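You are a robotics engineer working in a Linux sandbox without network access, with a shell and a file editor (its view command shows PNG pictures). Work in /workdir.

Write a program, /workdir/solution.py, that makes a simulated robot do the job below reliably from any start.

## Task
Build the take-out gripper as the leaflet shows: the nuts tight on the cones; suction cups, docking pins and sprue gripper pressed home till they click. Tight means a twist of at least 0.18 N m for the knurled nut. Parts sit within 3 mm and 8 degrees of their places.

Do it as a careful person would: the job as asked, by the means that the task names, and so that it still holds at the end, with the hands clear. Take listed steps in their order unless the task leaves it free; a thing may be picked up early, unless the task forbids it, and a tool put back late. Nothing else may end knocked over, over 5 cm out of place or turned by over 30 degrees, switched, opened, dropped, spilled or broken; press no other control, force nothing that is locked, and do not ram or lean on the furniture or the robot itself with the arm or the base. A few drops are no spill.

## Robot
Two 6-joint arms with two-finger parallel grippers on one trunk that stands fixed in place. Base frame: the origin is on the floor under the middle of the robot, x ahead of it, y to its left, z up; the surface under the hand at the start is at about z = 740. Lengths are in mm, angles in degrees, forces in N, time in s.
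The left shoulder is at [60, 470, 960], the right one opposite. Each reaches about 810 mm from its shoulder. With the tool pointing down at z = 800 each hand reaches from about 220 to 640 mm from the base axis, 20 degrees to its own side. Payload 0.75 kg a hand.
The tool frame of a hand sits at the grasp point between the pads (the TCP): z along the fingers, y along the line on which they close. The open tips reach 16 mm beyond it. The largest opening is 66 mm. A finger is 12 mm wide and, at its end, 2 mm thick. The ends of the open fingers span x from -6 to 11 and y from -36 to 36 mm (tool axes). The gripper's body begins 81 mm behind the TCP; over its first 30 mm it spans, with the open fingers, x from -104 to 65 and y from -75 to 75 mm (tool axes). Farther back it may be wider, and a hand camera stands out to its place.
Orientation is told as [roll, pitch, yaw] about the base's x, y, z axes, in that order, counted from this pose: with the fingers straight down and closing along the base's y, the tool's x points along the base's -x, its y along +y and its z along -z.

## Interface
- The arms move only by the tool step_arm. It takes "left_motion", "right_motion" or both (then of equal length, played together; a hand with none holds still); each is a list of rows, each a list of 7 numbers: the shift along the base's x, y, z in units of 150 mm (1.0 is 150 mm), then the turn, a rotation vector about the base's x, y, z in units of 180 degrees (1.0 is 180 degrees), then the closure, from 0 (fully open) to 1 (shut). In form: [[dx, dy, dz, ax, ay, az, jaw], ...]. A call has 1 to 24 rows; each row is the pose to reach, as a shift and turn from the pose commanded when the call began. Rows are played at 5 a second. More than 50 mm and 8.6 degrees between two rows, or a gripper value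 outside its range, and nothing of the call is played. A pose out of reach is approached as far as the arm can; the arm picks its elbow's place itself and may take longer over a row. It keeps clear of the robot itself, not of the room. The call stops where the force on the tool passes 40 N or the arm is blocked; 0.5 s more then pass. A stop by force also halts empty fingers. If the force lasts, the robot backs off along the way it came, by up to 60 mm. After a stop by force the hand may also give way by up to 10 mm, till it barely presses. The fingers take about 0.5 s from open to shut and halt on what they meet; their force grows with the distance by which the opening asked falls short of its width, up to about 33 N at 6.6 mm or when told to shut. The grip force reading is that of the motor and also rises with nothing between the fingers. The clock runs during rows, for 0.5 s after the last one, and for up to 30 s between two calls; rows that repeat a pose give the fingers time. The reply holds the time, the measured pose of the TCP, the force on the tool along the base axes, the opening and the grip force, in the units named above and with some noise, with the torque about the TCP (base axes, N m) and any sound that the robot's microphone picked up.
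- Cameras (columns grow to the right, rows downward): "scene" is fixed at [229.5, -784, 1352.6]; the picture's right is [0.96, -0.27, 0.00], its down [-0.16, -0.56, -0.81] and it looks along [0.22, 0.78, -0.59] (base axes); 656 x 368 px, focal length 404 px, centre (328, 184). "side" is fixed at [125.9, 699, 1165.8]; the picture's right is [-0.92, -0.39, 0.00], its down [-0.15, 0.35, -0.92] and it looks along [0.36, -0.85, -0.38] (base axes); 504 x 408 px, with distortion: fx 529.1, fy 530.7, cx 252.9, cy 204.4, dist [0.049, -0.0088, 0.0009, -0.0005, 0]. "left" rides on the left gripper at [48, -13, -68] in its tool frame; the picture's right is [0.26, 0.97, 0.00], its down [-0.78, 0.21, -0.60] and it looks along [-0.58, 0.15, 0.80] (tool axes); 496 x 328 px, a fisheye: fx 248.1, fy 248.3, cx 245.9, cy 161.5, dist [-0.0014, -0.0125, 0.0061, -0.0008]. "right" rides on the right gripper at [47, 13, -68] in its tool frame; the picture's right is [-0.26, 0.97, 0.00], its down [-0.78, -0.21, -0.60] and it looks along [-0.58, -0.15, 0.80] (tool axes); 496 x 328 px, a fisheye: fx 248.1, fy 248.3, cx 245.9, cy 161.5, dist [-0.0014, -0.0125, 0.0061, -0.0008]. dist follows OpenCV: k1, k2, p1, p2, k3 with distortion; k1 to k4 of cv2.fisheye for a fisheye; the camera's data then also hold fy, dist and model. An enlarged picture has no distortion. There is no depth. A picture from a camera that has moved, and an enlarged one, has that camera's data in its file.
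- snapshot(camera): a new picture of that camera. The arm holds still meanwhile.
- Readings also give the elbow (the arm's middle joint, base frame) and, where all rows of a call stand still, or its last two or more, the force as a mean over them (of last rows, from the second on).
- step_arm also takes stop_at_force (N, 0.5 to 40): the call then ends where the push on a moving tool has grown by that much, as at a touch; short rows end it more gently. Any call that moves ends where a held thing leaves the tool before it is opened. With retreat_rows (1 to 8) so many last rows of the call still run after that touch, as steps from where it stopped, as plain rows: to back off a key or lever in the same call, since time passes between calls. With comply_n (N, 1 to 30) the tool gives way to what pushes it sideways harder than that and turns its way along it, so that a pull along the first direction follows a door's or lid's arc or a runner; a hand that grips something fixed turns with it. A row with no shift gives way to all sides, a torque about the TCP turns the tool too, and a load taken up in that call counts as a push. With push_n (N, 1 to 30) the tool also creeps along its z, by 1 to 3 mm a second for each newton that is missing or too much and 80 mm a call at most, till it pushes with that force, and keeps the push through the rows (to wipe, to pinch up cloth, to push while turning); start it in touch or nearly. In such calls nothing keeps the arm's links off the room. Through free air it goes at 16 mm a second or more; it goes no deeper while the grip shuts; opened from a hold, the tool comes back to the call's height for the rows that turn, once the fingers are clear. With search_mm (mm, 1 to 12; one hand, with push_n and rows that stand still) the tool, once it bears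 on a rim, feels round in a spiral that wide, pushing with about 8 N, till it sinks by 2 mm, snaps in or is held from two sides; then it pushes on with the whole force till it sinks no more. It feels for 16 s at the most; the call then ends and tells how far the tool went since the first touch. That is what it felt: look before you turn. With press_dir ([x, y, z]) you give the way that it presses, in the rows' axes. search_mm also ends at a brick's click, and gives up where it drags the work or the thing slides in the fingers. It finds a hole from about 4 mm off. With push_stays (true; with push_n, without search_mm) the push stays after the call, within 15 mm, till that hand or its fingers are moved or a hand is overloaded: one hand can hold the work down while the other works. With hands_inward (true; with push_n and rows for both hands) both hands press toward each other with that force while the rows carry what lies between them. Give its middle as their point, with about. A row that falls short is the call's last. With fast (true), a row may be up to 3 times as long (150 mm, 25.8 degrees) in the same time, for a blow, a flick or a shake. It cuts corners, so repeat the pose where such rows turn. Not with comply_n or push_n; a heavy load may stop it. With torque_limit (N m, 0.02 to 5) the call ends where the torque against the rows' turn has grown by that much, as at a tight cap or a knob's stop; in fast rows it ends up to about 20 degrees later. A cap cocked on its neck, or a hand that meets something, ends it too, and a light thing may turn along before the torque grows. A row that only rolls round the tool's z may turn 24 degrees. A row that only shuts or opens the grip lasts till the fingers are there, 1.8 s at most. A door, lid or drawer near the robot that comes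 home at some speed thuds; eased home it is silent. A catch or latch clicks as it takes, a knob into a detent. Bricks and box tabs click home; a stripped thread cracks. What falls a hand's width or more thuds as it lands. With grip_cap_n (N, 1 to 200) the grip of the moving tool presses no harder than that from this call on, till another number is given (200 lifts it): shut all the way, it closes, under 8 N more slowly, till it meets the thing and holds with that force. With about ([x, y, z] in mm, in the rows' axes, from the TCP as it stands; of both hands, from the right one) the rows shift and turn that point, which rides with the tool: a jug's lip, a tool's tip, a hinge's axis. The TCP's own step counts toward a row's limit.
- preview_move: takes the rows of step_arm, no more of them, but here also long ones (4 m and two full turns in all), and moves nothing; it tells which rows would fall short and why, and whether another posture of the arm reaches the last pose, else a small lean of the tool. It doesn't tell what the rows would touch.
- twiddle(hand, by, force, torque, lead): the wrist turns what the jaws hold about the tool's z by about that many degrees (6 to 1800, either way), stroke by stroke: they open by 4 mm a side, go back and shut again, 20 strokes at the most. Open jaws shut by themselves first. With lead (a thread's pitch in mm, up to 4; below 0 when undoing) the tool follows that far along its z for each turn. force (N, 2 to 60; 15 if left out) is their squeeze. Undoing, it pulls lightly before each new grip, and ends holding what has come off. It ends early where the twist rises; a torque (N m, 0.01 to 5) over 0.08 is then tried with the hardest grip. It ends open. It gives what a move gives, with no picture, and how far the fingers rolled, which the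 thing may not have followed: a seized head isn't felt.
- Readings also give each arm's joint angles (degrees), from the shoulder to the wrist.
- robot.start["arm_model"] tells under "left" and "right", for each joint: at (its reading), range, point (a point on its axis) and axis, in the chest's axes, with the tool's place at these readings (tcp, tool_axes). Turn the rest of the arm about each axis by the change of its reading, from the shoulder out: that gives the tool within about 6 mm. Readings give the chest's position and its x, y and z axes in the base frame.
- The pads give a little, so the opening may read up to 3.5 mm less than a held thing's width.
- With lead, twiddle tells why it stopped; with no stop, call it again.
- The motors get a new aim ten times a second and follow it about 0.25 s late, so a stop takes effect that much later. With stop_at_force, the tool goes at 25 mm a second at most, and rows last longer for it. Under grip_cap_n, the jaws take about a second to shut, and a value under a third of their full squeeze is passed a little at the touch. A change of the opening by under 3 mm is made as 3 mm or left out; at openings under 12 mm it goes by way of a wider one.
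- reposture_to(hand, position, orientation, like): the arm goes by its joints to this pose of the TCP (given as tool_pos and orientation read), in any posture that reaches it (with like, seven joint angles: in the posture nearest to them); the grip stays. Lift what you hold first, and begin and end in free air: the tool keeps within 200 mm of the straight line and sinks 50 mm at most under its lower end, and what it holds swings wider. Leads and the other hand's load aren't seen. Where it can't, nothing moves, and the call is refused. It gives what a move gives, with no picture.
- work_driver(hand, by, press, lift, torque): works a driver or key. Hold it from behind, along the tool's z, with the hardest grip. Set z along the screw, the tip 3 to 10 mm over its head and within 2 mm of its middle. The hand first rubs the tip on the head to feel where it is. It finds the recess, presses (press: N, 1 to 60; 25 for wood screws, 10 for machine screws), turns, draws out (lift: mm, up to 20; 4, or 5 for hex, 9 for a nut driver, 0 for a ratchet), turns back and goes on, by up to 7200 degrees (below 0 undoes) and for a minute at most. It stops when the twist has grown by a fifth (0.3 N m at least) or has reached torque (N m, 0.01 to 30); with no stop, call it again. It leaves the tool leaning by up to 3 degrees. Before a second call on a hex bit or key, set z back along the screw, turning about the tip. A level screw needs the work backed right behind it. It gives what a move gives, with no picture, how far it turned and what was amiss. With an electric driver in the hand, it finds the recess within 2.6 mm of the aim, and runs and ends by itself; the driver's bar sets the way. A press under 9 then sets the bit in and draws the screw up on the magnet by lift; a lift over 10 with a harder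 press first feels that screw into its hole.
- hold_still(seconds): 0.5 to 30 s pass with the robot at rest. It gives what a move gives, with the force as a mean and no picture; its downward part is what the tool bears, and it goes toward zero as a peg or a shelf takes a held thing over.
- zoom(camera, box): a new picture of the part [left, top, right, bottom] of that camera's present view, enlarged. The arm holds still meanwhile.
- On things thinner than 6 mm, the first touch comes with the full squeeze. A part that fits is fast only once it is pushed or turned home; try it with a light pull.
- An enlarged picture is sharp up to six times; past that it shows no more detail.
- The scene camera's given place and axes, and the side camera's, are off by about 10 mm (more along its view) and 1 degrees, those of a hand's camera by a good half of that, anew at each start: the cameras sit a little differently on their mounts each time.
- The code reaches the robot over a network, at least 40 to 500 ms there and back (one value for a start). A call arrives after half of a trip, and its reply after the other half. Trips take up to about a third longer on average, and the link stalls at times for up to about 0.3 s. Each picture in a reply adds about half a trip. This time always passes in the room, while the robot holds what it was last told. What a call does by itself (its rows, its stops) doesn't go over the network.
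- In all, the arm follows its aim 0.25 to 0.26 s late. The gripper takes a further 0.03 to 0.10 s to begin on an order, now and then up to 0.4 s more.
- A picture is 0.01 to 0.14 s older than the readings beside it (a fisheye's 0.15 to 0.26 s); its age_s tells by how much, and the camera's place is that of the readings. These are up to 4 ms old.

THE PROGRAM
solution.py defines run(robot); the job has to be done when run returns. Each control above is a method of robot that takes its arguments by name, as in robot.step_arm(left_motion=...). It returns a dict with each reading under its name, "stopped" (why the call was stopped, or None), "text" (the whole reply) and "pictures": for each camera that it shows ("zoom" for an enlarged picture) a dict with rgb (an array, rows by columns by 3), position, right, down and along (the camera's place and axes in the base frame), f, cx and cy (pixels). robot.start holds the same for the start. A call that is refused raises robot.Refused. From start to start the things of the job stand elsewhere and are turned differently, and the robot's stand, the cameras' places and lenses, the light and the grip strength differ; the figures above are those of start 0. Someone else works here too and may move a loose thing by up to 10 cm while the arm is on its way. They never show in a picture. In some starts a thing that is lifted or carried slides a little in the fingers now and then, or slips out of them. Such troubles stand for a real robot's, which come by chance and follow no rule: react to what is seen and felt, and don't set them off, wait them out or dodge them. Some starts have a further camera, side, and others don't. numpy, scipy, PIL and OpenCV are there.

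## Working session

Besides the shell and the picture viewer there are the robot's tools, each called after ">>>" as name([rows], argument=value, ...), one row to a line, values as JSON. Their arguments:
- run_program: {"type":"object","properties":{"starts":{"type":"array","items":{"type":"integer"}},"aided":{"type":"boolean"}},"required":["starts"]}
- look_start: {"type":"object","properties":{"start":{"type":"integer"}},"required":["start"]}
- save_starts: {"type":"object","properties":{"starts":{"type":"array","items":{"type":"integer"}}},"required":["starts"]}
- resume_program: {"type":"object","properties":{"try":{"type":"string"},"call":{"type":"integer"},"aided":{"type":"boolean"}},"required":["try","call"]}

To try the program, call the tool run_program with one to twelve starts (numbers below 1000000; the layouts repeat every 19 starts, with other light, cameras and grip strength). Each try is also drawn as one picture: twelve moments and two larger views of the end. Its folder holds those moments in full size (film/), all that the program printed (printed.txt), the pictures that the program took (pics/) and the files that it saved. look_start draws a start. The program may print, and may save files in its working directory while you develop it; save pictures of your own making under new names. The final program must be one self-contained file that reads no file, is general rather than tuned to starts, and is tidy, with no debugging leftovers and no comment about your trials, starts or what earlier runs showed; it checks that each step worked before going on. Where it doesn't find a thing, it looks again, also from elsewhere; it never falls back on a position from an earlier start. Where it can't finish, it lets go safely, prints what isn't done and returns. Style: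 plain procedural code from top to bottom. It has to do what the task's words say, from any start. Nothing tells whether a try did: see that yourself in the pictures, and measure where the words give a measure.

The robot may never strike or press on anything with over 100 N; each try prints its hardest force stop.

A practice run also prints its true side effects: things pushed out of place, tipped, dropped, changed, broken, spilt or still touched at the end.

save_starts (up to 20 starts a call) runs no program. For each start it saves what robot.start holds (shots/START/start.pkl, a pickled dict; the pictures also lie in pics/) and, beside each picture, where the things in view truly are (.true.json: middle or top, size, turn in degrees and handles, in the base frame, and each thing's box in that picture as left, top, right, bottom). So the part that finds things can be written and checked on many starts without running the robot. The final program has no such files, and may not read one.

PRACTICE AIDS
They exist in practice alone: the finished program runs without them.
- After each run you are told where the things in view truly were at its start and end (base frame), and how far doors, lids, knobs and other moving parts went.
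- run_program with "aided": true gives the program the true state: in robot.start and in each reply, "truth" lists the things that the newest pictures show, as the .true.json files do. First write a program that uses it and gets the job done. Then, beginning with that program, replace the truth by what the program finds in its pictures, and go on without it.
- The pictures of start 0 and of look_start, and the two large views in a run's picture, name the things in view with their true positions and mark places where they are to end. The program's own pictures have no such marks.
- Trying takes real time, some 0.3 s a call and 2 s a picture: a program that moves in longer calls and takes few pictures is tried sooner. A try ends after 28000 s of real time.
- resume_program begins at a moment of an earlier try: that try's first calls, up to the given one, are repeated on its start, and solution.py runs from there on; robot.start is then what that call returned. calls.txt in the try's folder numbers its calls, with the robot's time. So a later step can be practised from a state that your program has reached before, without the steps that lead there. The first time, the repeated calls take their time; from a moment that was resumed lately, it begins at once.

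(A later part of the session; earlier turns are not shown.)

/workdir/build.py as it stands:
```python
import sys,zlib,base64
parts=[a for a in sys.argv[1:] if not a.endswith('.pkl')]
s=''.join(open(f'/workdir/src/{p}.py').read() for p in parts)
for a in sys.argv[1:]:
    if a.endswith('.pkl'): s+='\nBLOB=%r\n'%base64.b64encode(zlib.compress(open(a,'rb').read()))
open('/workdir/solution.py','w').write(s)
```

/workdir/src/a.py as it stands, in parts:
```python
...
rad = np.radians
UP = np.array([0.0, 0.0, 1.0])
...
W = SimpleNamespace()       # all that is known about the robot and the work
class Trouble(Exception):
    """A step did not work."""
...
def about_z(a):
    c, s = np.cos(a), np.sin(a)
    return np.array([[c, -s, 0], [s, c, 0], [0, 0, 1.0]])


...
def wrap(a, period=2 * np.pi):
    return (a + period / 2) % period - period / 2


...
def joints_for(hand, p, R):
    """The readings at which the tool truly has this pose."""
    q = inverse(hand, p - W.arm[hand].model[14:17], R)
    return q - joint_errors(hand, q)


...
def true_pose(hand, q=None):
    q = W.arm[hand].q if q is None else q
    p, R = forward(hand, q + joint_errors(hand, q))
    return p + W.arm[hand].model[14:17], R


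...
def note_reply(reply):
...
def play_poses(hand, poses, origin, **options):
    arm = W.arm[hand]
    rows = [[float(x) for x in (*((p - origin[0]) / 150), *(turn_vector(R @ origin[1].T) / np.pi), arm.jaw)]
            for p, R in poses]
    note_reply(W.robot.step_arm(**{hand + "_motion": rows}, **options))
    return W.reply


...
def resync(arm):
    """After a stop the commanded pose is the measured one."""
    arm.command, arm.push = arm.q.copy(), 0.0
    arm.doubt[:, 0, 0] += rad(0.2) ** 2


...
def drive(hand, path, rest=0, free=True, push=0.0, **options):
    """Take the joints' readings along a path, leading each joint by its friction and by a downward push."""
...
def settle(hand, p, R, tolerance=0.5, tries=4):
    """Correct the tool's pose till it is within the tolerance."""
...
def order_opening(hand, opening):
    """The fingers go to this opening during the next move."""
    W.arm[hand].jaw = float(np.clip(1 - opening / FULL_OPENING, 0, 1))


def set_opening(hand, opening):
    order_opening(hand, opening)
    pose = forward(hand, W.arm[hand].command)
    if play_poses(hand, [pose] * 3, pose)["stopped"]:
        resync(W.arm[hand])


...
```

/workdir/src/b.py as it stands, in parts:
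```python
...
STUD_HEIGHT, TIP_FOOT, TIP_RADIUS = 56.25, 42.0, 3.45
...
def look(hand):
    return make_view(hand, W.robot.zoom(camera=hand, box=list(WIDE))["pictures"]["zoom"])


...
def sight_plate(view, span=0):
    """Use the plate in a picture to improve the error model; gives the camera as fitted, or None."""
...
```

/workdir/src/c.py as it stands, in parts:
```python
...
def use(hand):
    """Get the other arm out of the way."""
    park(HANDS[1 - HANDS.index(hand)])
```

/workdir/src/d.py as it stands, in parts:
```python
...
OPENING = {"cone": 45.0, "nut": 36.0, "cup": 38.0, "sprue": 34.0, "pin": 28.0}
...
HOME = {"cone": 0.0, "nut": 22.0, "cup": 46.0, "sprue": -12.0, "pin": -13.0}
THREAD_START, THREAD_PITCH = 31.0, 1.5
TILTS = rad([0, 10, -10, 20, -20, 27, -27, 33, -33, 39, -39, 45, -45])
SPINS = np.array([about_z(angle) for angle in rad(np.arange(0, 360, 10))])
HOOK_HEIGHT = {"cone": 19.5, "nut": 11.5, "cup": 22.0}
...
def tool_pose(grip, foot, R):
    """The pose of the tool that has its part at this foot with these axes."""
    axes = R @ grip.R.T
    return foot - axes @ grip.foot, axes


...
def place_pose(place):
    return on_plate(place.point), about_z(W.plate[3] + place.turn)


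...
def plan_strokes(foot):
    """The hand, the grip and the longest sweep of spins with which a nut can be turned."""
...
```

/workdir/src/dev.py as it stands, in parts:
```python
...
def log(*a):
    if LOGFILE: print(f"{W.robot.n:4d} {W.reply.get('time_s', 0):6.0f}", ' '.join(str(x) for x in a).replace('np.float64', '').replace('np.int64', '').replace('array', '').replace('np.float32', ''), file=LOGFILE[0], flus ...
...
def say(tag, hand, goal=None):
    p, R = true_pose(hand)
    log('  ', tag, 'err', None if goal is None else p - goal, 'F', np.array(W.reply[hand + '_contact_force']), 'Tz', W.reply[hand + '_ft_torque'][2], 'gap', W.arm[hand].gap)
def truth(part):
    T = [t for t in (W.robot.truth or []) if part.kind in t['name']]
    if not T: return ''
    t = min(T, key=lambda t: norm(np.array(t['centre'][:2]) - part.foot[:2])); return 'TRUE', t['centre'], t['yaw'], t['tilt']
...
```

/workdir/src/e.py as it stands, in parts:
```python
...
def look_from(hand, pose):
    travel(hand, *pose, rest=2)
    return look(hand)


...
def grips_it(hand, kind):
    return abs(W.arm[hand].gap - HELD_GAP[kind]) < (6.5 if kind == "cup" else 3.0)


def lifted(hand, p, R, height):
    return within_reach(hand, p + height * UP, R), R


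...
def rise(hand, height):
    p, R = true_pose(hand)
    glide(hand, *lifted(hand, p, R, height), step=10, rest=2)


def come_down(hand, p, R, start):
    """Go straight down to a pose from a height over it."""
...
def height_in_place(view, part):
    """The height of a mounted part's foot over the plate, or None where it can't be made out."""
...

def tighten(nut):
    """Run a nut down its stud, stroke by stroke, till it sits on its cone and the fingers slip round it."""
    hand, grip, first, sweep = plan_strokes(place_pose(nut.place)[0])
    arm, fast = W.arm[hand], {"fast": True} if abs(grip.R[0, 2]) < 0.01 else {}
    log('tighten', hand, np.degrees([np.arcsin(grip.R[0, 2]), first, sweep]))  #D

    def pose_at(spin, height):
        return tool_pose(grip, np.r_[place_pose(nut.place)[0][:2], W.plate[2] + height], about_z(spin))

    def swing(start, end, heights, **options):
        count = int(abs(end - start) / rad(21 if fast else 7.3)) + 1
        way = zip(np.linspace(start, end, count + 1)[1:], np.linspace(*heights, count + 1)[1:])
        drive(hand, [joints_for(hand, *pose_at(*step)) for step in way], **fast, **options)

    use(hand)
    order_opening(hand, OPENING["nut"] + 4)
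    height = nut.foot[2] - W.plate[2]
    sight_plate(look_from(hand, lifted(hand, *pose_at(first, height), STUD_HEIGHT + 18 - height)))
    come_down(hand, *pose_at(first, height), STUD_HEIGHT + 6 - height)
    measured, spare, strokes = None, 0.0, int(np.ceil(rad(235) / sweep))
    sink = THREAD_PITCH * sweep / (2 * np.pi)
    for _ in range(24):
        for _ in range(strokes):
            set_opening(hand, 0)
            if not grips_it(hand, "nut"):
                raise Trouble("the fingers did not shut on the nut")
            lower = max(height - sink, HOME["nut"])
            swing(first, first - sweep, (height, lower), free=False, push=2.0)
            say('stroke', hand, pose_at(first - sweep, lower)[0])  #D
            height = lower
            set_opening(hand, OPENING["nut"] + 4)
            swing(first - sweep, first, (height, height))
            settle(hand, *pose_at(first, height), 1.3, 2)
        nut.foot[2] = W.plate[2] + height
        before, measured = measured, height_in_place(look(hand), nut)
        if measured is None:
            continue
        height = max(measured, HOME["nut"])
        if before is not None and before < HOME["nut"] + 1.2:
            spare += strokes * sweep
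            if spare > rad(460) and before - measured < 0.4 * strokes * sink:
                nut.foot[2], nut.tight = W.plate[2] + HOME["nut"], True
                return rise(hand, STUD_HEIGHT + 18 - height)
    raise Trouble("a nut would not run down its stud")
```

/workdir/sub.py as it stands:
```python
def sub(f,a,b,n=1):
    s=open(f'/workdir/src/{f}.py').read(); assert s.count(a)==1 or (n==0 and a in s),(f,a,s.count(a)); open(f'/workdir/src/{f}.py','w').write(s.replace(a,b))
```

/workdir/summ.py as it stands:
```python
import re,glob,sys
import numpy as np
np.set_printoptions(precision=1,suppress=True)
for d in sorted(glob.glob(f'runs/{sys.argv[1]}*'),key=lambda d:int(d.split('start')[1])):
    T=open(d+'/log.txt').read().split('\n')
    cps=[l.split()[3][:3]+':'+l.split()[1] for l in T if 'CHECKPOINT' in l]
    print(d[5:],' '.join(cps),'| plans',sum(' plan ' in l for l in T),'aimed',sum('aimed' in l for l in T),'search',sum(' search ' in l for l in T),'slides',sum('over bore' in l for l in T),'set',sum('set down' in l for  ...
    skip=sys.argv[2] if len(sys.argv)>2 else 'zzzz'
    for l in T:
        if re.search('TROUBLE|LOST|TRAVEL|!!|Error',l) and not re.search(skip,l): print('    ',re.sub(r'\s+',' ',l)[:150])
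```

```bash
cd /workdir && python3 - <<'E'
from sub import sub
s=open('src/e.py').read()
i=s.index('def tighten(nut):')
s=s[:i]+'''def tighten(nut):
    """Run a nut down its stud, stroke by stroke, till it sits on its cone and the fingers slip round it."""
    hand, grip, first, sweep = plan_strokes(place_pose(nut.place)[0])
    upright = abs(grip.R[0, 2]) < 0.01
    log('tighten', hand, np.degrees([np.arcsin(grip.R[0, 2]), first, sweep]))  #D

    def pose_at(spin, rise=0.0):
        return tool_pose(grip, nut.foot + rise * UP, about_z(spin))

    def swing(end, sink=0.0, **options):
        axes = true_pose(hand)[1] @ grip.R
        start = first - sweep / 2 + wrap(np.arctan2(axes[1, 0], axes[0, 0]) - first + sweep / 2)
        count = int(abs(end - start) / rad(21 if options.get("fast") else 7.3)) + 1
        way = zip(np.linspace(start, end, count + 1)[1:], np.linspace(0, -sink, count + 1)[1:])
        drive(hand, [joints_for(hand, *pose_at(*step)) for step in way], **options)

    def stroke(start, angle, **options):
        """Grip, turn and let go; gives the torque that was read at the end, or None if the turn was stopped."""
        swing(start, fast=upright)
        settle(hand, *pose_at(start), 1.3, 3)
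        set_opening(hand, 0)
        if not grips_it(hand, "nut"):
            raise Trouble("the fingers did not shut on the nut")
        sink = min(THREAD_PITCH * angle / (2 * np.pi), nut.foot[2] - W.plate[2] - HOME["nut"])
        try:
            swing(start - angle, sink, free=False, push=2.0, **options)
            torque = W.reply[hand + "_ft_torque"][2]
            nut.foot[2] -= sink
        except Trouble:
            torque = None
        say('stroke %d' % np.degrees(angle), hand, pose_at(start - angle)[0]); log('      grip', W.reply[hand + '_grip_force'], np.degrees(W.arm[hand].q[5]))  #D
        set_opening(hand, OPENING["nut"] + 4)
        return torque

    use(hand)
    order_opening(hand, OPENING["nut"] + 4)
    nut.foot[:2] = place_pose(nut.place)[0][:2]
    stud_top = W.plate[2] + STUD_HEIGHT
    sight_plate(look_from(hand, lifted(hand, *pose_at(first), stud_top + 18 - nut.foot[2])))
    come_down(hand, *pose_at(first), stud_top + 6 - nut.foot[2])
    idle, turned, seated_stalls = [], 0.0, 0
    total = 0  #D
    while turned < rad(4000):
        for _ in range(int(np.ceil(rad(235) / sweep))):
            if PROBE and not any(p.tight for p in W.parts) and total >= 0 and total + sweep > rad(2125):  #D
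                if rad(2125) - total > .2: stroke(first, rad(2125) - total, fast=upright)  #D
                total = -1e9; probe(hand, nut, swing, pose_at, first)  #D
            total += sweep  #D
            torque = stroke(first, sweep, torque_limit=0.14, fast=upright)
            turned += sweep
            if torque is None or (idle and torque > np.median(idle) + 0.14):
                torque = None
                break
            idle.append(torque)
        height = height_in_place(look(hand), nut)
        if height is not None:
            nut.foot[2] = W.plate[2] + max(height, HOME["nut"])
        if torque is None:
            torques = [stroke(first - min(phase, sweep - LAST_STROKE), LAST_STROKE, rest=1) for phase in rad([0, 12, 24])]
            twists = [torque - np.median(idle or [0.08]) for torque in torques if torque is not None]
            log('   twists', np.round(twists, 2).tolist(), np.median(idle or [0.08]))  #D
            height = height_in_place(look(hand), nut)
            seated_stalls += height is None or height < HOME["nut"] + 2
            if seated_stalls >= (1 if sum(twist >= TIGHT_TWIST for twist in twists) >= 2 else 3):
                nut.foot[2], nut.tight = W.plate[2] + HOME["nut"], True
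                return rise(hand, stud_top + 18 - nut.foot[2])
    raise Trouble("a nut would not run down its stud")
'''
open('src/e.py','w').write(s)
sub('d','THREAD_START, THREAD_PITCH = 31.0, 1.5\n','THREAD_START, THREAD_PITCH = 31.0, 1.5\nTIGHT_TWIST, LAST_STROKE = 0.18, rad(18)\n')
sub('a','arm.doubt[:, 0, 0] += rad(0.2) ** 2','arm.doubt[:, 0, 0] += rad(0.45) ** 2')
sub('a','''    note_reply(W.robot.step_arm(**{hand + "_motion": rows}, **options))''','''    note_reply(W.robot.step_arm(**{hand + "_motion": rows}, **{name: value for name, value in options.items() if value}))''')
open('src/dev.py','a').write('''PROBE = True
def probe(hand, nut, swing, pose_at, first):
    for k in range(5):
        swing(first); settle(hand, *pose_at(first), 1.0, 3); set_opening(hand, 0); out = []; look(hand); out.append(truth(nut)[2])
        for a in range(4, 29, 4):
            swing(first - rad(a), free=False, push=2.0, rest=1); t = W.reply[hand + '_ft_torque'][2]; look(hand); out.append((int(truth(nut)[2]), t))
        log('   probe', out, W.reply[hand + '_grip_force'], W.arm[hand].gap); set_opening(hand, 40)
''')
E
python3 build.py a b b2 c d e dev f && python3 -c "import solution"
```

```text
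(no output)
```

>>> run_program(starts=[0,2,3,4,5,7,8,12,14,15,16,18], aided=true)

```text
start 0: the program ran to its end; ended at 1777 s after 977 calls; force stops 0; side effects: none; picture: runs/013_start0/film.png
truly, at the start (base frame, mm): stand-off cone middle [544.0, -21.0, 751.0], turned 9.0 degrees; stand-off cone middle [269.0, -59.0, 751.0], turned -110.0 degrees; stand-off cone middle [339.0, -5.0, 751.0], turned 125.0 degrees; stand-off cone middle [447.0, 83.0, 751.0], turned 43.0 degrees; knurled nut middle [338.0, 92.0, 747.0], turned 1.0 degrees; suction cup middle [284.0, -378.0, 753.0], turned 76.0 degrees; knurled nut middle [489.0, 278.0, 747.0], turned -138.0 degrees; suction cup middle [441.0, -408.0, 753.0], turned -148.0 degrees; knurled nut middle [394.0, 240.0, 747.0], turned -170.0 degrees; suction cup middle [474.0, -216.0, 753.0], turned 97.0 degrees; knurled nut middle [377.0, -307.0, 747.0], turned -78.0 degrees; suction cup middle [547.0, -176.0, 753.0], turned 80.0 degrees; docking pin middle [320.0, -140.0, 786.0], turned -90.0 degrees; docking pin middle [320.0, -200.0, 786.0], turned -90.0 degrees; sprue gripper middle [388.0, -202.0, 780.0], turned -132.0 degrees; leaflet middle [738.0, -60.0, 873.0], turned -91.0 degrees
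truly, at the end (base frame, mm): stand-off cone middle [497.0, -17.0, 801.0], turned 8.0 degrees; stand-off cone middle [413.0, -103.0, 801.0], turned -120.0 degrees; stand-off cone middle [497.0, -103.0, 801.0], turned 4.0 degrees; stand-off cone middle [413.0, -16.0, 801.0], turned 25.0 degrees; knurled nut middle [497.0, -103.0, 819.0], turned -53.0 degrees; suction cup middle [413.0, -16.0, 849.0], turned 5.0 degrees; knurled nut middle [413.0, -16.0, 819.0], turned 173.0 degrees; suction cup middle [413.0, -103.0, 849.0], turned -116.0 degrees; knurled nut middle [497.0, -16.0, 819.0], turned -87.0 degrees; suction cup middle [497.0, -17.0, 849.0], turned 87.0 degrees; knurled nut middle [413.0, -104.0, 819.0], turned -91.0 degrees; suction cup middle [497.0, -104.0, 849.0], turned -37.0 degrees; docking pin middle [454.0, 41.0, 819.0], turned -68.0 degrees; docking pin middle [455.0, -160.0, 819.0], turned -102.0 degrees; sprue gripper middle [455.0, -60.0, 818.0], turned 91.0 degrees

start 2: the program crashed; ended at 1823 s after 1374 calls; force stops 1, the hardest at 40 N; side effects: tg cup is still touched; picture: runs/013_start2/film.png
truly, at the start (base frame, mm): stand-off cone middle [494.0, 331.0, 751.0], turned 143.0 degrees; stand-off cone middle [287.0, 474.0, 751.0], turned 78.0 degrees; stand-off cone middle [552.0, 493.0, 751.0], turned -163.0 degrees; stand-off cone middle [518.0, 192.0, 751.0], turned 74.0 degrees; knurled nut middle [291.0, 416.0, 747.0], turned -50.0 degrees; suction cup middle [500.0, 47.0, 753.0], turned 91.0 degrees; knurled nut middle [283.0, 332.0, 747.0], turned 17.0 degrees; suction cup middle [308.0, 221.0, 753.0], turned -153.0 degrees; knurled nut middle [405.0, 306.0, 747.0], turned -48.0 degrees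; suction cup middle [523.0, -188.0, 753.0], turned 103.0 degrees; knurled nut middle [520.0, 124.0, 747.0], turned -157.0 degrees; suction cup middle [408.0, -69.0, 753.0], turned -65.0 degrees; docking pin middle [270.0, 60.0, 786.0], turned -90.0 degrees; docking pin middle [270.0, 0.0, 786.0], turned -90.0 degrees; sprue gripper middle [343.0, -143.0, 780.0], turned 123.0 degrees; leaflet middle [679.0, 223.0, 873.0], turned -88.0 degrees
truly, at the end (base frame, mm): stand-off cone middle [363.0, 184.0, 801.0], turned 122.0 degrees; stand-off cone middle [447.0, 97.0, 801.0], turned 36.0 degrees; stand-off cone middle [363.0, 97.0, 801.0], turned 146.0 degrees; stand-off cone middle [447.0, 184.0, 801.0], turned -156.0 degrees; knurled nut middle [363.0, 96.0, 819.0], turned -105.0 degrees; suction cup middle [391.0, 103.0, 865.0], turned -57.0 degrees; knurled nut middle [363.0, 183.0, 819.0], turned -10.0 degrees; suction cup middle [447.0, 183.0, 849.0], turned 167.0 degrees; knurled nut middle [447.0, 183.0, 819.0], turned -34.0 degrees; suction cup middle [363.0, 96.0, 849.0], turned 139.0 degrees; knurled nut middle [447.0, 96.0, 819.0], turned 159.0 degrees; suction cup middle [363.0, 183.0, 849.0], turned -44.0 degrees; docking pin middle [270.0, 60.0, 786.0], turned -90.0 degrees; docking pin middle [270.0, 0.0, 786.0], turned -90.0 degrees; sprue gripper middle [405.0, 140.0, 818.0], turned -90.0 degrees; leaflet middle [679.0, 223.0, 873.0], turned -88.0 degrees
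Not finished: the left hand was stopped: stopped in row 3 (left hand): the force on the tool passed its limit at 40 N (the readings are from after the stop); the commanded pose is now the measured one
Traceback (most recent call last):
  File "solution.py", line 1780, in run
    park(hand)
    ~~~~^^^^^^
  File "solution.py", line 965, in park
    travel(hand, p, attitude(bearing(hand, p), rad(10)), rest=0)
    ~~~~~~^^^^^^^^^^^^^^^^^^^^^^^^^^^^^^^^^^^^^^^^^^^^^^^^^^^^^^
  File "solution.py", line 959, in travel
    drive(hand, best[1], rest=rest)
    ~~~~~^^^^^^^^^^^^^^^^^^^^^^^^^^
  File "solution.py", line 242, in drive
    raise Trouble(f"the {hand} hand was stopped: {reply['stopped'] or 'out of reach'}")
<run_path>.Trouble: the left hand was stopped: out of reach

start 3: the program ran to its end; ended at 2122 s after 1161 calls; force stops 0; side effects: none; picture: runs/013_start3/film.png
truly, at the start (base frame, mm): stand-off cone middle [412.0, 290.0, 751.0], turned 104.0 degrees; stand-off cone middle [392.0, -89.0, 751.0], turned 42.0 degrees; stand-off cone middle [659.0, 273.0, 751.0], turned 78.0 degrees; stand-off cone middle [614.0, 63.0, 751.0], turned -69.0 degrees; knurled nut middle [401.0, 201.0, 747.0], turned -132.0 degrees; suction cup middle [461.0, -209.0, 753.0], turned 97.0 degrees; knurled nut middle [416.0, 44.0, 747.0], turned 92.0 degrees; suction cup middle [484.0, -371.0, 753.0], turned 27.0 degrees; knurled nut middle [347.0, -8.0, 747.0], turned -147.0 degrees; suction cup middle [320.0, -113.0, 753.0], turned 120.0 degrees; knurled nut middle [564.0, 158.0, 747.0], turned 67.0 degrees; suction cup middle [618.0, -141.0, 753.0], turned 150.0 degrees; docking pin middle [370.0, -140.0, 786.0], turned -90.0 degrees; docking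 pin middle [370.0, -200.0, 786.0], turned -90.0 degrees; sprue gripper middle [641.0, -278.0, 780.0], turned 104.0 degrees
truly, at the end (base frame, mm): stand-off cone middle [547.0, -16.0, 801.0], turned -103.0 degrees; stand-off cone middle [547.0, -103.0, 801.0], turned 161.0 degrees; stand-off cone middle [463.0, -16.0, 801.0], turned 48.0 degrees; stand-off cone middle [463.0, -103.0, 801.0], turned -36.0 degrees; knurled nut middle [547.0, -17.0, 819.0], turned -39.0 degrees; suction cup middle [547.0, -17.0, 849.0], turned 16.0 degrees; knurled nut middle [547.0, -103.0, 819.0], turned 104.0 degrees; suction cup middle [463.0, -17.0, 849.0], turned 75.0 degrees; knurled nut middle [463.0, -104.0, 819.0], turned 176.0 degrees; suction cup middle [463.0, -104.0, 849.0], turned 148.0 degrees; knurled nut middle [463.0, -17.0, 819.0], turned 26.0 degrees; suction cup middle [547.0, -104.0, 849.0], turned -169.0 degrees; docking pin middle [504.0, 41.0, 819.0], turned -82.0 degrees; docking pin middle [505.0, -160.0, 819.0], turned -98.0 degrees; sprue gripper middle [505.0, -60.0, 818.0], turned 85.0 degrees

start 4: the program ran to its end; ended at 1488 s after 1056 calls; force stops 0; side effects: none; picture: runs/013_start4/film.png
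truly, at the start (base frame, mm): stand-off cone middle [458.0, 188.0, 751.0], turned 76.0 degrees; stand-off cone middle [264.0, 92.0, 751.0], turned -52.0 degrees; stand-off cone middle [381.0, 213.0, 751.0], turned -10.0 degrees; stand-off cone middle [600.0, 186.0, 751.0], turned -89.0 degrees; knurled nut middle [357.0, 131.0, 747.0], turned 118.0 degrees; suction cup middle [356.0, -15.0, 753.0], turned 0.0 degrees; knurled nut middle [298.0, -3.0, 747.0], turned -54.0 degrees; suction cup middle [462.0, -386.0, 753.0], turned -97.0 degrees; knurled nut middle [412.0, 78.0, 747.0], turned -115.0 degrees; suction cup middle [534.0, -254.0, 753.0], turned 87.0 degrees; knurled nut middle [571.0, 4.0, 747.0], turned -172.0 degrees; suction cup middle [376.0, -338.0, 753.0], turned 142.0 degrees; docking pin middle [320.0, -140.0, 786.0], turned -90.0 degrees; docking pin middle [320.0, -200.0, 786.0], turned -90.0 degrees; sprue gripper middle [472.0, -292.0, 780.0], turned -98.0 degrees
truly, at the end (base frame, mm): stand-off cone middle [413.0, -104.0, 801.0], turned -56.0 degrees; stand-off cone middle [497.0, -104.0, 801.0], turned -142.0 degrees; stand-off cone middle [413.0, -17.0, 801.0], turned -13.0 degrees; stand-off cone middle [497.0, -17.0, 801.0], turned -128.0 degrees; knurled nut middle [413.0, -16.0, 819.0], turned 101.0 degrees; suction cup middle [497.0, -17.0, 849.0], turned 16.0 degrees; knurled nut middle [413.0, -103.0, 819.0], turned -88.0 degrees; suction cup middle [497.0, -104.0, 849.0], turned -66.0 degrees; knurled nut middle [497.0, -16.0, 819.0], turned -94.0 degrees; suction cup middle [413.0, -103.0, 849.0], turned 107.0 degrees; knurled nut middle [497.0, -103.0, 819.0], turned 173.0 degrees; suction cup middle [413.0, -17.0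, 849.0], turned 174.0 degrees; docking pin middle [455.0, 40.0, 819.0], turned -51.0 degrees; docking pin middle [455.0, -160.0, 818.0], turned -87.0 degrees; sprue gripper middle [455.0, -60.0, 818.0], turned -90.0 degrees

start 5: the program ran to its end; ended at 2754 s after 1474 calls; force stops 0; side effects: tg cup is still touched; picture: runs/013_start5/film.png
truly, at the start (base frame, mm): stand-off cone middle [474.0, 215.0, 751.0], turned 16.0 degrees; stand-off cone middle [424.0, 317.0, 751.0], turned -24.0 degrees; stand-off cone middle [353.0, 241.0, 751.0], turned 56.0 degrees; stand-off cone middle [331.0, 22.0, 751.0], turned 104.0 degrees; knurled nut middle [295.0, 93.0, 747.0], turned 128.0 degrees; suction cup middle [469.0, -330.0, 753.0], turned -94.0 degrees; knurled nut middle [383.0, 144.0, 747.0], turned 13.0 degrees; suction cup middle [519.0, -321.0, 753.0], turned -108.0 degrees; knurled nut middle [547.0, 173.0, 747.0], turned 74.0 degrees; suction cup middle [495.0, -162.0, 753.0], turned 79.0 degrees; knurled nut middle [594.0, 88.0, 747.0], turned -180.0 degrees; suction cup middle [565.0, -38.0, 753.0], turned 126.0 degrees; docking pin middle [320.0, -90.0, 786.0], turned -90.0 degrees; docking pin middle [320.0, -150.0, 786.0], turned -90.0 degrees; sprue gripper middle [352.0, -251.0, 780.0], turned -70.0 degrees
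truly, at the end (base frame, mm): stand-off cone middle [497.0, 34.0, 801.0], turned 25.0 degrees; stand-off cone middle [413.0, -54.0, 801.0], turned 1.0 degrees; stand-off cone middle [413.0, 33.0, 801.0], turned 156.0 degrees; stand-off cone middle [497.0, -54.0, 801.0], turned 74.0 degrees; knurled nut middle [497.0, -54.0, 819.0], turned 60.0 degrees; suction cup middle [413.0, 33.0, 849.0], turned 5.0 degrees; knurled nut middle [413.0, 33.0, 819.0], turned -176.0 degrees; suction cup middle [497.0, -54.0, 849.0], turned -88.0 degrees; knurled nut middle [497.0, 33.0, 819.0], turned 42.0 degrees; suction cup middle [413.0, -54.0, 849.0], turned 39.0 degrees; knurled nut middle [413.0, -54.0, 819.0], turned 159.0 degrees; suction cup middle [301.0, 498.0, 960.0], turned -172.0 degrees; docking pin middle [320.0, -90.0, 786.0], turned -94.0 degrees; docking pin middle [320.0, -150.0, 786.0], turned -90.0 degrees; sprue gripper middle [455.0, -10.0, 818.0], turned 88.0 degrees
Not finished: the cup would not go into its place

start 7: the program ran to its end; ended at 3218 s after 2126 calls; force stops 0; side effects: tg cup is still touched; picture: runs/013_start7/film.png
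truly, at the start (base frame, mm): stand-off cone middle [577.0, 242.0, 751.0], turned 127.0 degrees; stand-off cone middle [710.0, 383.0, 751.0], turned 117.0 degrees; stand-off cone middle [494.0, 273.0, 751.0], turned -32.0 degrees; stand-off cone middle [643.0, 139.0, 751.0], turned -12.0 degrees; knurled nut middle [457.0, 333.0, 747.0], turned 162.0 degrees; suction cup middle [625.0, -125.0, 753.0], turned 62.0 degrees; knurled nut middle [519.0, 365.0, 747.0], turned -180.0 degrees; suction cup middle [530.0, -81.0, 753.0], turned -85.0 degrees; knurled nut middle [551.0, 477.0, 747.0], turned -177.0 degrees; suction cup middle [571.0, -256.0, 753.0], turned 21.0 degrees; knurled nut middle [368.0, 10.0, 747.0], turned -72.0 degrees; suction cup middle [473.0, -179.0, 753.0], turned 98.0 degrees; docking pin middle [420.0, 10.0, 786.0], turned -90.0 degrees; docking pin middle [420.0, -50.0, 786.0], turned -90.0 degrees; sprue gripper middle [594.0, -59.0, 780.0], turned -167.0 degrees
truly, at the end (base frame, mm): stand-off cone middle [513.0, 46.0, 801.0], turned 154.0 degrees; stand-off cone middle [597.0, 133.0, 801.0], turned 98.0 degrees; stand-off cone middle [513.0, 133.0, 801.0], turned 8.0 degrees; stand-off cone middle [597.0, 46.0, 801.0], turned 62.0 degrees; knurled nut middle [513.0, 133.0, 819.0], turned 124.0 degrees; suction cup middle [513.0, 46.0, 849.0], turned 94.0 degrees; knurled nut middle [597.0, 46.0, 819.0], turned 5.0 degrees; suction cup middle [513.0, 133.0, 849.0], turned -59.0 degrees; knurled nut middle [597.0, 133.0, 819.0], turned 105.0 degrees; suction cup middle [290.0, 492.0, 989.0], turned -165.0 degrees; knurled nut middle [513.0, 46.0, 819.0], turned -113.0 degrees; suction cup middle [597.0, 46.0, 849.0], turned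 36.0 degrees; docking pin middle [420.0, 10.0, 786.0], turned -90.0 degrees; docking pin middle [420.0, -50.0, 786.0], turned -90.0 degrees; sprue gripper middle [555.0, 90.0, 818.0], turned 75.0 degrees
Not finished: the cup would not go into its place

start 8: the program ran to its end; ended at 1498 s after 987 calls; force stops 0; side effects: none; picture: runs/013_start8/film.png
truly, at the start (base frame, mm): stand-off cone middle [490.0, 152.0, 751.0], turned 1.0 degrees; stand-off cone middle [580.0, 208.0, 751.0], turned 108.0 degrees; stand-off cone middle [547.0, -39.0, 751.0], turned 152.0 degrees; stand-off cone middle [478.0, 59.0, 751.0], turned -4.0 degrees; knurled nut middle [332.0, 171.0, 747.0], turned 75.0 degrees; suction cup middle [570.0, -292.0, 753.0], turned -53.0 degrees; knurled nut middle [360.0, -38.0, 747.0], turned 35.0 degrees; suction cup middle [395.0, -362.0, 753.0], turned 84.0 degrees; knurled nut middle [407.0, 131.0, 747.0], turned -70.0 degrees; suction cup middle [514.0, -248.0, 753.0], turned 105.0 degrees; knurled nut middle [299.0, -110.0, 747.0], turned 45.0 degrees; suction cup middle [414.0, -308.0, 753.0], turned -146.0 degrees; docking pin middle [320.0, -190.0, 786.0], turned -90.0 degrees; docking pin middle [320.0, -250.0, 786.0], turned -90.0 degrees; sprue gripper middle [373.0, -102.0, 780.0], turned -147.0 degrees
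truly, at the end (base frame, mm): stand-off cone middle [497.0, -66.0, 801.0], turned -119.0 degrees; stand-off cone middle [413.0, -67.0, 801.0], turned 59.0 degrees; stand-off cone middle [497.0, -153.0, 801.0], turned -90.0 degrees; stand-off cone middle [413.0, -154.0, 801.0], turned -67.0 degrees; knurled nut middle [497.0, -67.0, 819.0], turned 169.0 degrees; suction cup middle [413.0, -67.0, 849.0], turned -25.0 degrees; knurled nut middle [497.0, -154.0, 819.0], turned 33.0 degrees; suction cup middle [497.0, -154.0, 849.0], turned 105.0 degrees; knurled nut middle [413.0, -67.0, 819.0], turned -150.0 degrees; suction cup middle [497.0, -67.0, 849.0], turned 44.0 degrees; knurled nut middle [413.0, -154.0, 819.0], turned 18.0 degrees; suction cup middle [413.0, -154.0, 849.0], turned -126.0 degrees; docking pin middle [455.0, -210.0, 818.0], turned -110.0 degrees; docking pin middle [455.0, -11.0, 819.0], turned -79.0 degrees; sprue gripper middle [455.0, -110.0, 818.0], turned -80.0 degrees

start 12: the program ran to its end; ended at 562 s after 342 calls; force stops 8, the hardest at 47 N; side effects: none; picture: runs/013_start12/film.png
truly, at the start (base frame, mm): stand-off cone middle [243.0, 16.0, 751.0], turned 115.0 degrees; stand-off cone middle [434.0, 181.0, 751.0], turned -31.0 degrees; stand-off cone middle [609.0, 166.0, 751.0], turned -116.0 degrees; stand-off cone middle [329.0, 168.0, 751.0], turned 10.0 degrees; knurled nut middle [526.0, 178.0, 747.0], turned 152.0 degrees; suction cup middle [523.0, -102.0, 753.0], turned -35.0 degrees; knurled nut middle [441.0, 123.0, 747.0], turned 44.0 degrees; suction cup middle [335.0, -232.0, 753.0], turned 32.0 degrees; knurled nut middle [228.0, -206.0, 747.0], turned -75.0 degrees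; suction cup middle [367.0, -398.0, 753.0], turned -22.0 degrees; knurled nut middle [305.0, -7.0, 747.0], turned 64.0 degrees; suction cup middle [436.0, -253.0, 753.0], turned -154.0 degrees; docking pin middle [270.0, -140.0, 786.0], turned -90.0 degrees; docking pin middle [270.0, -200.0, 786.0], turned -90.0 degrees; sprue gripper middle [372.0, -309.0, 780.0], turned -130.0 degrees; leaflet middle [663.0, -158.0, 873.0], turned -91.0 degrees
truly, at the end (base frame, mm): stand-off cone middle [447.0, -104.0, 801.0], turned 175.0 degrees; stand-off cone middle [363.0, -104.0, 801.0], turned -177.0 degrees; stand-off cone middle [447.0, -17.0, 801.0], turned -134.0 degrees; stand-off cone middle [363.0, -17.0, 801.0], turned -129.0 degrees; knurled nut middle [447.0, -17.0, 828.0], turned 131.0 degrees; suction cup middle [523.0, -102.0, 753.0], turned -35.0 degrees; knurled nut middle [363.0, -17.0, 828.0], turned -117.0 degrees; suction cup middle [335.0, -232.0, 753.0], turned 32.0 degrees; knurled nut middle [232.0, -284.0, 747.0], turned -91.0 degrees; suction cup middle [367.0, -398.0, 753.0], turned -22.0 degrees; knurled nut middle [363.0, -104.0, 828.0], turned 115.0 degrees; suction cup middle [436.0, -253.0, 753.0], turned -154.0 degrees; docking pin middle [270.0, -140.0, 786.0], turned -90.0 degrees; docking pin middle [270.0, -201.0, 786.0], turned -86.0 degrees; sprue gripper middle [372.0, -309.0, 780.0], turned -130.0 degrees
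Not finished: the right fingers met something on their way down

start 14: the program ran to its end; ended at 2282 s after 1619 calls; force stops 3, the hardest at 40 N; side effects: tg cup is still touched; picture: runs/013_start14/film.png
truly, at the start (base frame, mm): stand-off cone middle [589.0, 149.0, 751.0], turned -110.0 degrees; stand-off cone middle [583.0, -20.0, 751.0], turned -29.0 degrees; stand-off cone middle [633.0, 322.0, 751.0], turned 109.0 degrees; stand-off cone middle [419.0, 348.0, 751.0], turned -129.0 degrees; knurled nut middle [601.0, 85.0, 747.0], turned 170.0 degrees; suction cup middle [539.0, -136.0, 753.0], turned -116.0 degrees; knurled nut middle [296.0, 152.0, 747.0], turned -13.0 degrees; suction cup middle [466.0, -139.0, 753.0], turned 115.0 degrees; knurled nut middle [479.0, 298.0, 747.0], turned 161.0 degrees; suction cup middle [566.0, -330.0, 753.0], turned 120.0 degrees; knurled nut middle [388.0, -102.0, 747.0], turned -44.0 degrees; suction cup middle [346.0, -285.0, 753.0], turned 19.0 degrees; docking pin middle [320.0, -40.0, 786.0], turned -90.0 degrees; docking pin middle [320.0, -100.0, 786.0], turned -90.0 degrees; sprue gripper middle [275.0, -4.0, 780.0], turned -9.0 degrees; leaflet middle [739.0, 61.0, 873.0], turned -90.0 degrees
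truly, at the end (base frame, mm): stand-off cone middle [497.0, 83.0, 801.0], turned -78.0 degrees; stand-off cone middle [497.0, -3.0, 801.0], turned -16.0 degrees; stand-off cone middle [413.0, -4.0, 801.0], turned 57.0 degrees; stand-off cone middle [413.0, 83.0, 801.0], turned -148.0 degrees; knurled nut middle [497.0, -4.0, 819.0], turned 124.0 degrees; suction cup middle [539.0, -136.0, 753.0], turned -116.0 degrees; knurled nut middle [413.0, 84.0, 819.0], turned -33.0 degrees; suction cup middle [294.0, -498.0, 987.0], turned 88.0 degrees; knurled nut middle [497.0, 84.0, 819.0], turned 119.0 degrees; suction cup middle [413.0, -4.0, 849.0], turned 152.0 degrees; knurled nut middle [413.0, -3.0, 819.0], turned -91.0 degrees; suction cup middle [346.0, -285.0, 753.0], turned 19.0 degrees; docking pin middle [320.0, -40.0, 786.0], turned -90.0 degrees; docking pin middle [320.0, -100.0, 786.0], turned -90.0 degrees; sprue gripper middle [455.0, 40.0, 818.0], turned -88.0 degrees
Not finished: the cup would not go into its place

start 15: the program ran to its end; ended at 3223 s after 1813 calls; force stops 0; side effects: tg cup on the floor; picture: runs/013_start15/film.png
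truly, at the start (base frame, mm): stand-off cone middle [610.0, 138.0, 751.0], turned 13.0 degrees; stand-off cone middle [515.0, 142.0, 751.0], turned 31.0 degrees; stand-off cone middle [512.0, 225.0, 751.0], turned -42.0 degrees; stand-off cone middle [418.0, 175.0, 751.0], turned 64.0 degrees; knurled nut middle [431.0, 105.0, 747.0], turned 133.0 degrees; suction cup middle [459.0, -362.0, 753.0], turned 69.0 degrees; knurled nut middle [403.0, 45.0, 747.0], turned 83.0 degrees; suction cup middle [625.0, -143.0, 753.0], turned -172.0 degrees; knurled nut middle [571.0, 241.0, 747.0], turned 102.0 degrees; suction cup middle [493.0, -228.0, 753.0], turned 90.0 degrees; knurled nut middle [399.0, -32.0, 747.0], turned -65.0 degrees; suction cup middle [472.0, -148.0, 753.0], turned -151.0 degrees; docking pin middle [420.0, -90.0, 786.0], turned -90.0 degrees; docking pin middle [420.0, -150.0, 786.0], turned -90.0 degrees; sprue gripper middle [579.0, -167.0, 780.0], turned -99.0 degrees
truly, at the end (base frame, mm): stand-off cone middle [513.0, -54.0, 801.0], turned 41.0 degrees; stand-off cone middle [597.0, -54.0, 801.0], turned -116.0 degrees; stand-off cone middle [513.0, 33.0, 801.0], turned -76.0 degrees; stand-off cone middle [597.0, 33.0, 801.0], turned -146.0 degrees; knurled nut middle [597.0, 33.0, 819.0], turned -5.0 degrees; suction cup middle [513.0, 33.0, 849.0], turned -8.0 degrees; knurled nut middle [597.0, -54.0, 819.0], turned 105.0 degrees; suction cup middle [597.0, -54.0, 849.0], turned 147.0 degrees; knurled nut middle [513.0, 33.0, 819.0], turned 63.0 degrees; suction cup middle [513.0, -54.0, 849.0], turned 68.0 degrees; knurled nut middle [513.0, -54.0, 819.0], turned -16.0 degrees; suction cup middle [703.0, -36.0, 13.0], turned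 -57.0 degrees; docking pin middle [420.0, -90.0, 786.0], turned -90.0 degrees; docking pin middle [420.0, -150.0, 786.0], turned -90.0 degrees; sprue gripper middle [555.0, -10.0, 818.0], turned -74.0 degrees
Not finished: no loose cup was found

start 16: the program ran to its end; ended at 1647 s after 911 calls; force stops 0; side effects: none; picture: runs/013_start16/film.png
truly, at the start (base frame, mm): stand-off cone middle [344.0, 298.0, 751.0], turned -79.0 degrees; stand-off cone middle [590.0, 367.0, 751.0], turned -29.0 degrees; stand-off cone middle [543.0, 216.0, 751.0], turned -45.0 degrees; stand-off cone middle [610.0, 157.0, 751.0], turned -164.0 degrees; knurled nut middle [596.0, 288.0, 747.0], turned 70.0 degrees; suction cup middle [604.0, 7.0, 753.0], turned 49.0 degrees; knurled nut middle [384.0, 120.0, 747.0], turned 76.0 degrees; suction cup middle [517.0, -178.0, 753.0], turned 1.0 degrees; knurled nut middle [521.0, 427.0, 747.0], turned -142.0 degrees; suction cup middle [397.0, -261.0, 753.0], turned 11.0 degrees; knurled nut middle [405.0, 244.0, 747.0], turned 36.0 degrees; suction cup middle [325.0, -222.0, 753.0], turned -168.0 degrees; docking pin middle [370.0, -40.0, 786.0], turned -90.0 degrees; docking pin middle [370.0, -100.0, 786.0], turned -90.0 degrees; sprue gripper middle [595.0, -219.0, 780.0], turned 139.0 degrees
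truly, at the end (base frame, mm): stand-off cone middle [547.0, -3.0, 801.0], turned 68.0 degrees; stand-off cone middle [463.0, 84.0, 801.0], turned -14.0 degrees; stand-off cone middle [547.0, 83.0, 801.0], turned -46.0 degrees; stand-off cone middle [463.0, -3.0, 801.0], turned 96.0 degrees; knurled nut middle [463.0, -4.0, 819.0], turned 14.0 degrees; suction cup middle [604.0, 7.0, 753.0], turned 49.0 degrees; knurled nut middle [547.0, -4.0, 819.0], turned 38.0 degrees; suction cup middle [463.0, -4.0, 849.0], turned 22.0 degrees; knurled nut middle [547.0, 83.0, 819.0], turned -164.0 degrees; suction cup middle [463.0, 83.0, 849.0], turned -78.0 degrees; knurled nut middle [463.0, 83.0, 819.0], turned -6.0 degrees; suction cup middle [547.0, -4.0, 849.0], turned 84.0 degrees; docking pin middle [370.0, -40.0, 786.0], turned -90.0 degrees; docking pin middle [370.0, -100.0, 786.0], turned -90.0 degrees; sprue gripper middle [505.0, 40.0, 818.0], turned 90.0 degrees
Not finished: no way was found to bring a cup to its place

start 18: the program ran to its end; ended at 2431 s after 1349 calls; force stops 0; side effects: none; picture: runs/013_start18/film.png
truly, at the start (base frame, mm): stand-off cone middle [342.0, 87.0, 751.0], turned 31.0 degrees; stand-off cone middle [422.0, 37.0, 751.0], turned 107.0 degrees; stand-off cone middle [399.0, 184.0, 751.0], turned -103.0 degrees; stand-off cone middle [560.0, 195.0, 751.0], turned -160.0 degrees; knurled nut middle [422.0, 260.0, 747.0], turned -2.0 degrees; suction cup middle [598.0, -246.0, 753.0], turned 121.0 degrees; knurled nut middle [399.0, 407.0, 747.0], turned -130.0 degrees; suction cup middle [454.0, -196.0, 753.0], turned -36.0 degrees; knurled nut middle [494.0, 228.0, 747.0], turned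 122.0 degrees; suction cup middle [527.0, -315.0, 753.0], turned 64.0 degrees; knurled nut middle [495.0, 289.0, 747.0], turned 99.0 degrees; suction cup middle [550.0, -140.0, 753.0], turned -56.0 degrees; docking pin middle [370.0, -40.0, 786.0], turned -90.0 degrees; docking pin middle [370.0, -100.0, 786.0], turned -90.0 degrees; sprue gripper middle [502.0, -175.0, 780.0], turned -8.0 degrees
truly, at the end (base frame, mm): stand-off cone middle [547.0, -3.0, 801.0], turned 56.0 degrees; stand-off cone middle [463.0, -3.0, 801.0], turned 95.0 degrees; stand-off cone middle [463.0, 84.0, 801.0], turned -54.0 degrees; stand-off cone middle [547.0, 83.0, 801.0], turned -132.0 degrees; knurled nut middle [547.0, -4.0, 819.0], turned 53.0 degrees; suction cup middle [463.0, -4.0, 849.0], turned 147.0 degrees; knurled nut middle [463.0, 83.0, 819.0], turned 177.0 degrees; suction cup middle [547.0, 83.0, 849.0], turned -122.0 degrees; knurled nut middle [547.0, 83.0, 819.0], turned 123.0 degrees; suction cup middle [547.0, -4.0, 849.0], turned -27.0 degrees; knurled nut middle [463.0, -4.0, 819.0], turned 106.0 degrees; suction cup middle [463.0, 83.0, 849.0], turned -68.0 degrees; docking pin middle [504.0, 141.0, 819.0], turned -72.0 degrees; docking pin middle [504.0, -61.0, 819.0], turned -93.0 degrees; sprue gripper middle [505.0, 40.0, 818.0], turned -89.0 degrees
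```

```bash
cd /workdir; python3 summ.py 013 'torque grew|snap|would not go' | cut -c1-170 | awk '/^013/{n=0} {n++; if(n<=5) print}'; grep -h probe runs/013_start{0,4,7}/log.txt | cut -c12-170
```

```text
013_start0 sur:89 con:323 nut:504 tig:1431 spr:1500 cup:1682 pin:1772 | plans 17 aimed 15 search 0 slides 1 set 0 noplate 0
      98 191 TROUBLE a cone was not where it had been seen
013_start2 sur:69 con:206 nut:329 tig:904 spr:951 | plans 17 aimed 44 search 6 slides 1 set 0 noplate 0
      808 1118 TROUBLE a cup was not where it had been seen
      833 1163 TROUBLE the fingers did not shut on the cup
      836 1167 TROUBLE a cup was not where it had been seen
     1373 1821 !! ['left hand out of reach, approached as far as the arm can: row 2 (row 2: joint 6 at its end (1 is at the shoulder); short by 7.0 mm and 
013_start3 sur:85 con:297 nut:480 tig:1677 spr:1730 cup:2016 pin:2118 | plans 17 aimed 19 search 0 slides 1 set 0 noplate 0
     1065 1970 TROUBLE the right fingers met something on their way down
013_start4 sur:72 con:239 nut:417 tig:1128 spr:1226 cup:1400 pin:1484 | plans 18 aimed 18 search 3 slides 1 set 0 noplate 0
      225 315 TRAVEL spare -1.8323867445799458 [18. 9.7]
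      838 1236 TROUBLE the right fingers met something on their way down
      952 1366 TROUBLE the right fingers met something on their way down
013_start5 sur:91 con:302 nut:475 tig:1543 spr:1664 | plans 20 aimed 39 search 2 slides 1 set 2 noplate 17
      930 1774 TROUBLE the cup can't be brought to its place as it is held
      999 1935 TROUBLE the right fingers met something on their way down
     1007 1950 TROUBLE a cup was not where it had been seen
     1015 1986 TROUBLE a cup was not where it had been seen
013_start7 sur:91 con:308 nut:460 tig:1791 spr:1930 | plans 18 aimed 62 search 2 slides 1 set 2 noplate 1
      537 861 TROUBLE the fingers did not shut on the nut
      924 1475 TROUBLE the left fingers met something on their way down
      933 1486 TROUBLE the left fingers met something on their way down
     1105 1828 TRAVEL spare -1.2724756764878151 [19.4 24. ]
013_start8 sur:74 con:292 nut:427 tig:1157 spr:1268 cup:1421 pin:1494 | plans 18 aimed 18 search 0 slides 1 set 0 noplate 1
      102 165 TROUBLE a cone was not where it had been seen
      534 766 TROUBLE the right fingers met something on their way down
      839 1314 TROUBLE the right fingers met something on their way down
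013_start12 sur:81 con:268 | plans 17 aimed 7 search 0 slides 1 set 0 noplate 0
      269 468 !! [] stopped in row 2 (right hand): the force on the tool passed its limit at 43 N (the readings are from after the stop); the commanded pos
      269 469 TROUBLE the right hand was stopped: stopped in row 2 (right hand): the force on the tool passed its limit at 43 N (the readings are from afte
      277 478 !! [] stopped in row 2 (right hand): the force on the tool passed its limit at 43 N (the readings are from after the stop); the commanded pos
      277 479 TROUBLE the right hand was stopped: stopped in row 2 (right hand): the force on the tool passed its limit at 43 N (the readings are from afte
013_start14 sur:72 con:258 nut:398 tig:1362 spr:1406 | plans 12 aimed 53 search 0 slides 1 set 0 noplate 0
     1038 1599 !! [] stopped in row 3 (right hand): the force on the tool passed its limit at 40 N (the readings are from after the stop); the commanded po
     1038 1600 TROUBLE the right hand was stopped: stopped in row 3 (right hand): the force on the tool passed its limit at 40 N (the readings are from aft
     1191 1782 !! [] stopped in row 4 (right hand): the force on the tool passed its limit at 40 N (the readings are from after the stop); the commanded po
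     1191 1783 TROUBLE the right hand was stopped: stopped in row 4 (right hand): the force on the tool passed its limit at 40 N (the readings are from aft
013_start15 sur:74 con:279 nut:455 tig:1850 spr:1894 | plans 17 aimed 20 search 168 slides 0 set 2 noplate 0
      184 283 TROUBLE a nut was not where it had been seen
      187 287 TROUBLE a nut was not where it had been seen
      333 476 TROUBLE the fingers did not shut on the nut
     1274 2056 !! ['right hand out of reach, approached as far as the arm can: row 3 (row 3: the arm is stretched; short by 5.0 mm and 0.0 degrees)'] None
013_start16 sur:74 con:230 nut:374 tig:1424 spr:1484 | plans 12 aimed 12 search 0 slides 0 set 0 noplate 0
      909 1603 TROUBLE no way was found to bring a cup to its place
      910 1612 TROUBLE no way was found to bring a cup to its place
      910 1612 TROUBLE no way was found to bring a cup to its place
      910 1612 TROUBLE no way was found to bring a cup to its place
013_start18 sur:86 con:284 nut:464 tig:1875 spr:1943 cup:2321 pin:2426 | plans 16 aimed 23 search 0 slides 0 set 0 noplate 0
     1041 1957 TROUBLE the right fingers met something on their way down
    probe [10.0, (5, 0.12), (2, 0.12), (-3, 0.08), (-7, 0.08), (-11, 0.1), (-15, 0.07), (-19, 0.11)] 33.0 25.5
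    probe [-18.0, (-22, 0.11), (-26, 0.1), (-30, 0.17), (-34, 0.25), (-38, 0.28), (-38, 0.24), (-38, 0.15)] 33.5 25.5
    probe [-38.0, (-40, 0.29), (-43, 0.38), (-46, 0.5), (-47, 0.56), (-48, 0.51), (-48, 0.49), (-49, 0.43)] 32.9 25.5
    probe [-49.0, (-49, 0.18), (-49, 0.03), (-49, 0.35), (-49, 0.63), (-50, 0.63), (-51, 0.5), (-51, 0.49)] 33.3 25.5
    probe [-51.0, (-51, 0.23), (-51, 0.15), (-51, 0.19), (-51, 0.35), (-52, 0.56), (-52, 0.48), (-52, 0.41)] 33.3 25.5
    probe [-33.0, (-37, 0.08), (-42, 0.13), (-46, 0.1), (-50, 0.09), (-54, 0.08), (-58, 0.13), (-62, 0.13)] 32.4 24.8
    probe [-62.0, (-67, 0.14), (-70, 0.12), (-74, 0.27), (-78, 0.36), (-81, 0.35), (-81, 0.33), (-82, 0.3)] 33.1 25.8
    probe [-82.0, (-82, 0.08), (-82, 0.21), (-82, 0.35), (-84, 0.51), (-85, 0.54), (-85, 0.47), (-85, 0.41)] 32.8 25.6
    probe [-86.0, (-86, 0.16), (-86, 0.08), (-86, 0.16), (-86, 0.44), (-86, 0.52), (-86, 0.44), (-87, 0.42)] 32.6 25.6
    probe [-87.0, (-87, 0.22), (-87, 0.14), (-87, 0.1), (-87, 0.35), (-87, 0.53), (-87, 0.44), (-87, 0.34)] 33.2 25.6
    probe [-26.0, (-29, 0.09), (-33, 0.1), (-37, 0.03), (-41, 0.09), (-45, 0.08), (-49, 0.09), (-53, 0.11)] 32.5 24.8
    probe [-53.0, (-58, 0.11), (-62, 0.12), (-67, 0.08), (-70, 0.1), (-75, 0.13), (-79, 0.08), (-83, 0.09)] 32.3 25.2
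    probe [-85.0, (-89, 0.15), (-93, 0.13), (-96, 0.18), (-100, 0.23), (-104, 0.3), (-105, 0.26), (-105, 0.22)] 33.0 25.8
    probe [-105.0, (-105, 0.05), (-105, 0.24), (-106, 0.37), (-109, 0.48), (-111, 0.48), (-111, 0.37), (-112, 0.35)] 32.9 25.8
    probe [-112.0, (-112, 0.15), (-112, 0.11), (-112, 0.11), (-112, 0.34), (-112, 0.51), (-112, 0.38), (-113, 0.36)] 33.2 25.5
```

```bash
cd /workdir && for s in 0 4 7 14 18; do echo "== $s"; awk '/CHECKPOINT nut/{f=1} /CHECKPOINT tight/{f=0} f' runs/013_start$s/log.txt | awk '/tighten/{printf "\n%s %s %s%s%s ",$2,$4,$5,$6,$NF} /stroke/ && $4!=18 {printf "."} /torque grew/{printf "T"} /left the tool|passed its/{printf "X"} /TROUBLE/{printf "?"} /twists/{$1=$2=$3=""; $NF=""; gsub(/ |0\./,""); printf "%s",$0}'; echo; done | cut -c1-260
```

```text
== 0

504 right [-0.300.] ........T.[26,32,17]
764 right [-27.100.110.] ...................T.[16,07,43]T.[3,08,2]
1091 right [-0.300.] .......T.[25,31,14]
1259 right [-0.300.] .......T.[39,24,14]
== 4

417 right [-0.300.] ........T.[28,26,01]
613 right [-0.300.] .......T.[41,32,14]
743 right [-0.300.] .......T.[22,19,4]
876 right [-33.110.130.] ................T.[08,28,24]
== 7

460 left [-20.10.110.] ....................T.[39,24,-03]
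827 left [-0.300.] .?
863 left [-0.300.] ......T.[38,15,-06]T.[12,26,-04]T.[2,18,-13]
1059 left [-33.350.50.] ...........................................T.[19,22,11]
1463 left [-27.20.100.] ?
1477 left [-27.20.100.] ?
1488 left [-27.20.100.] .....................T.[12,34,18]
== 14

398 left [-10.30.170.] .............T.[31,16,02]T.[32,18,02]T.[4,2,-03]
766 left [-0.300.] .......T.[16,23,04]T.[23,23,02]
927 left [-33.10.110.] ....................T.[-03,34,28]
1214 left [-0.300.] .......T.[21,25,1]
== 18

464 left [-20.20.110.] ....................T.[25,01,16]T.[28,0,22]
894 right [-39.90.90.] .......................T.[12,27,12]T.[17,-15,23]T.[22,-09,27]
1307 right [-20.110.120.] ...................T.[17,-08,37]T.[27,02,24]
1643 left [-0.300.] .......T.[09,36,15]T.[11,3,15]T.[01,32,12]
```

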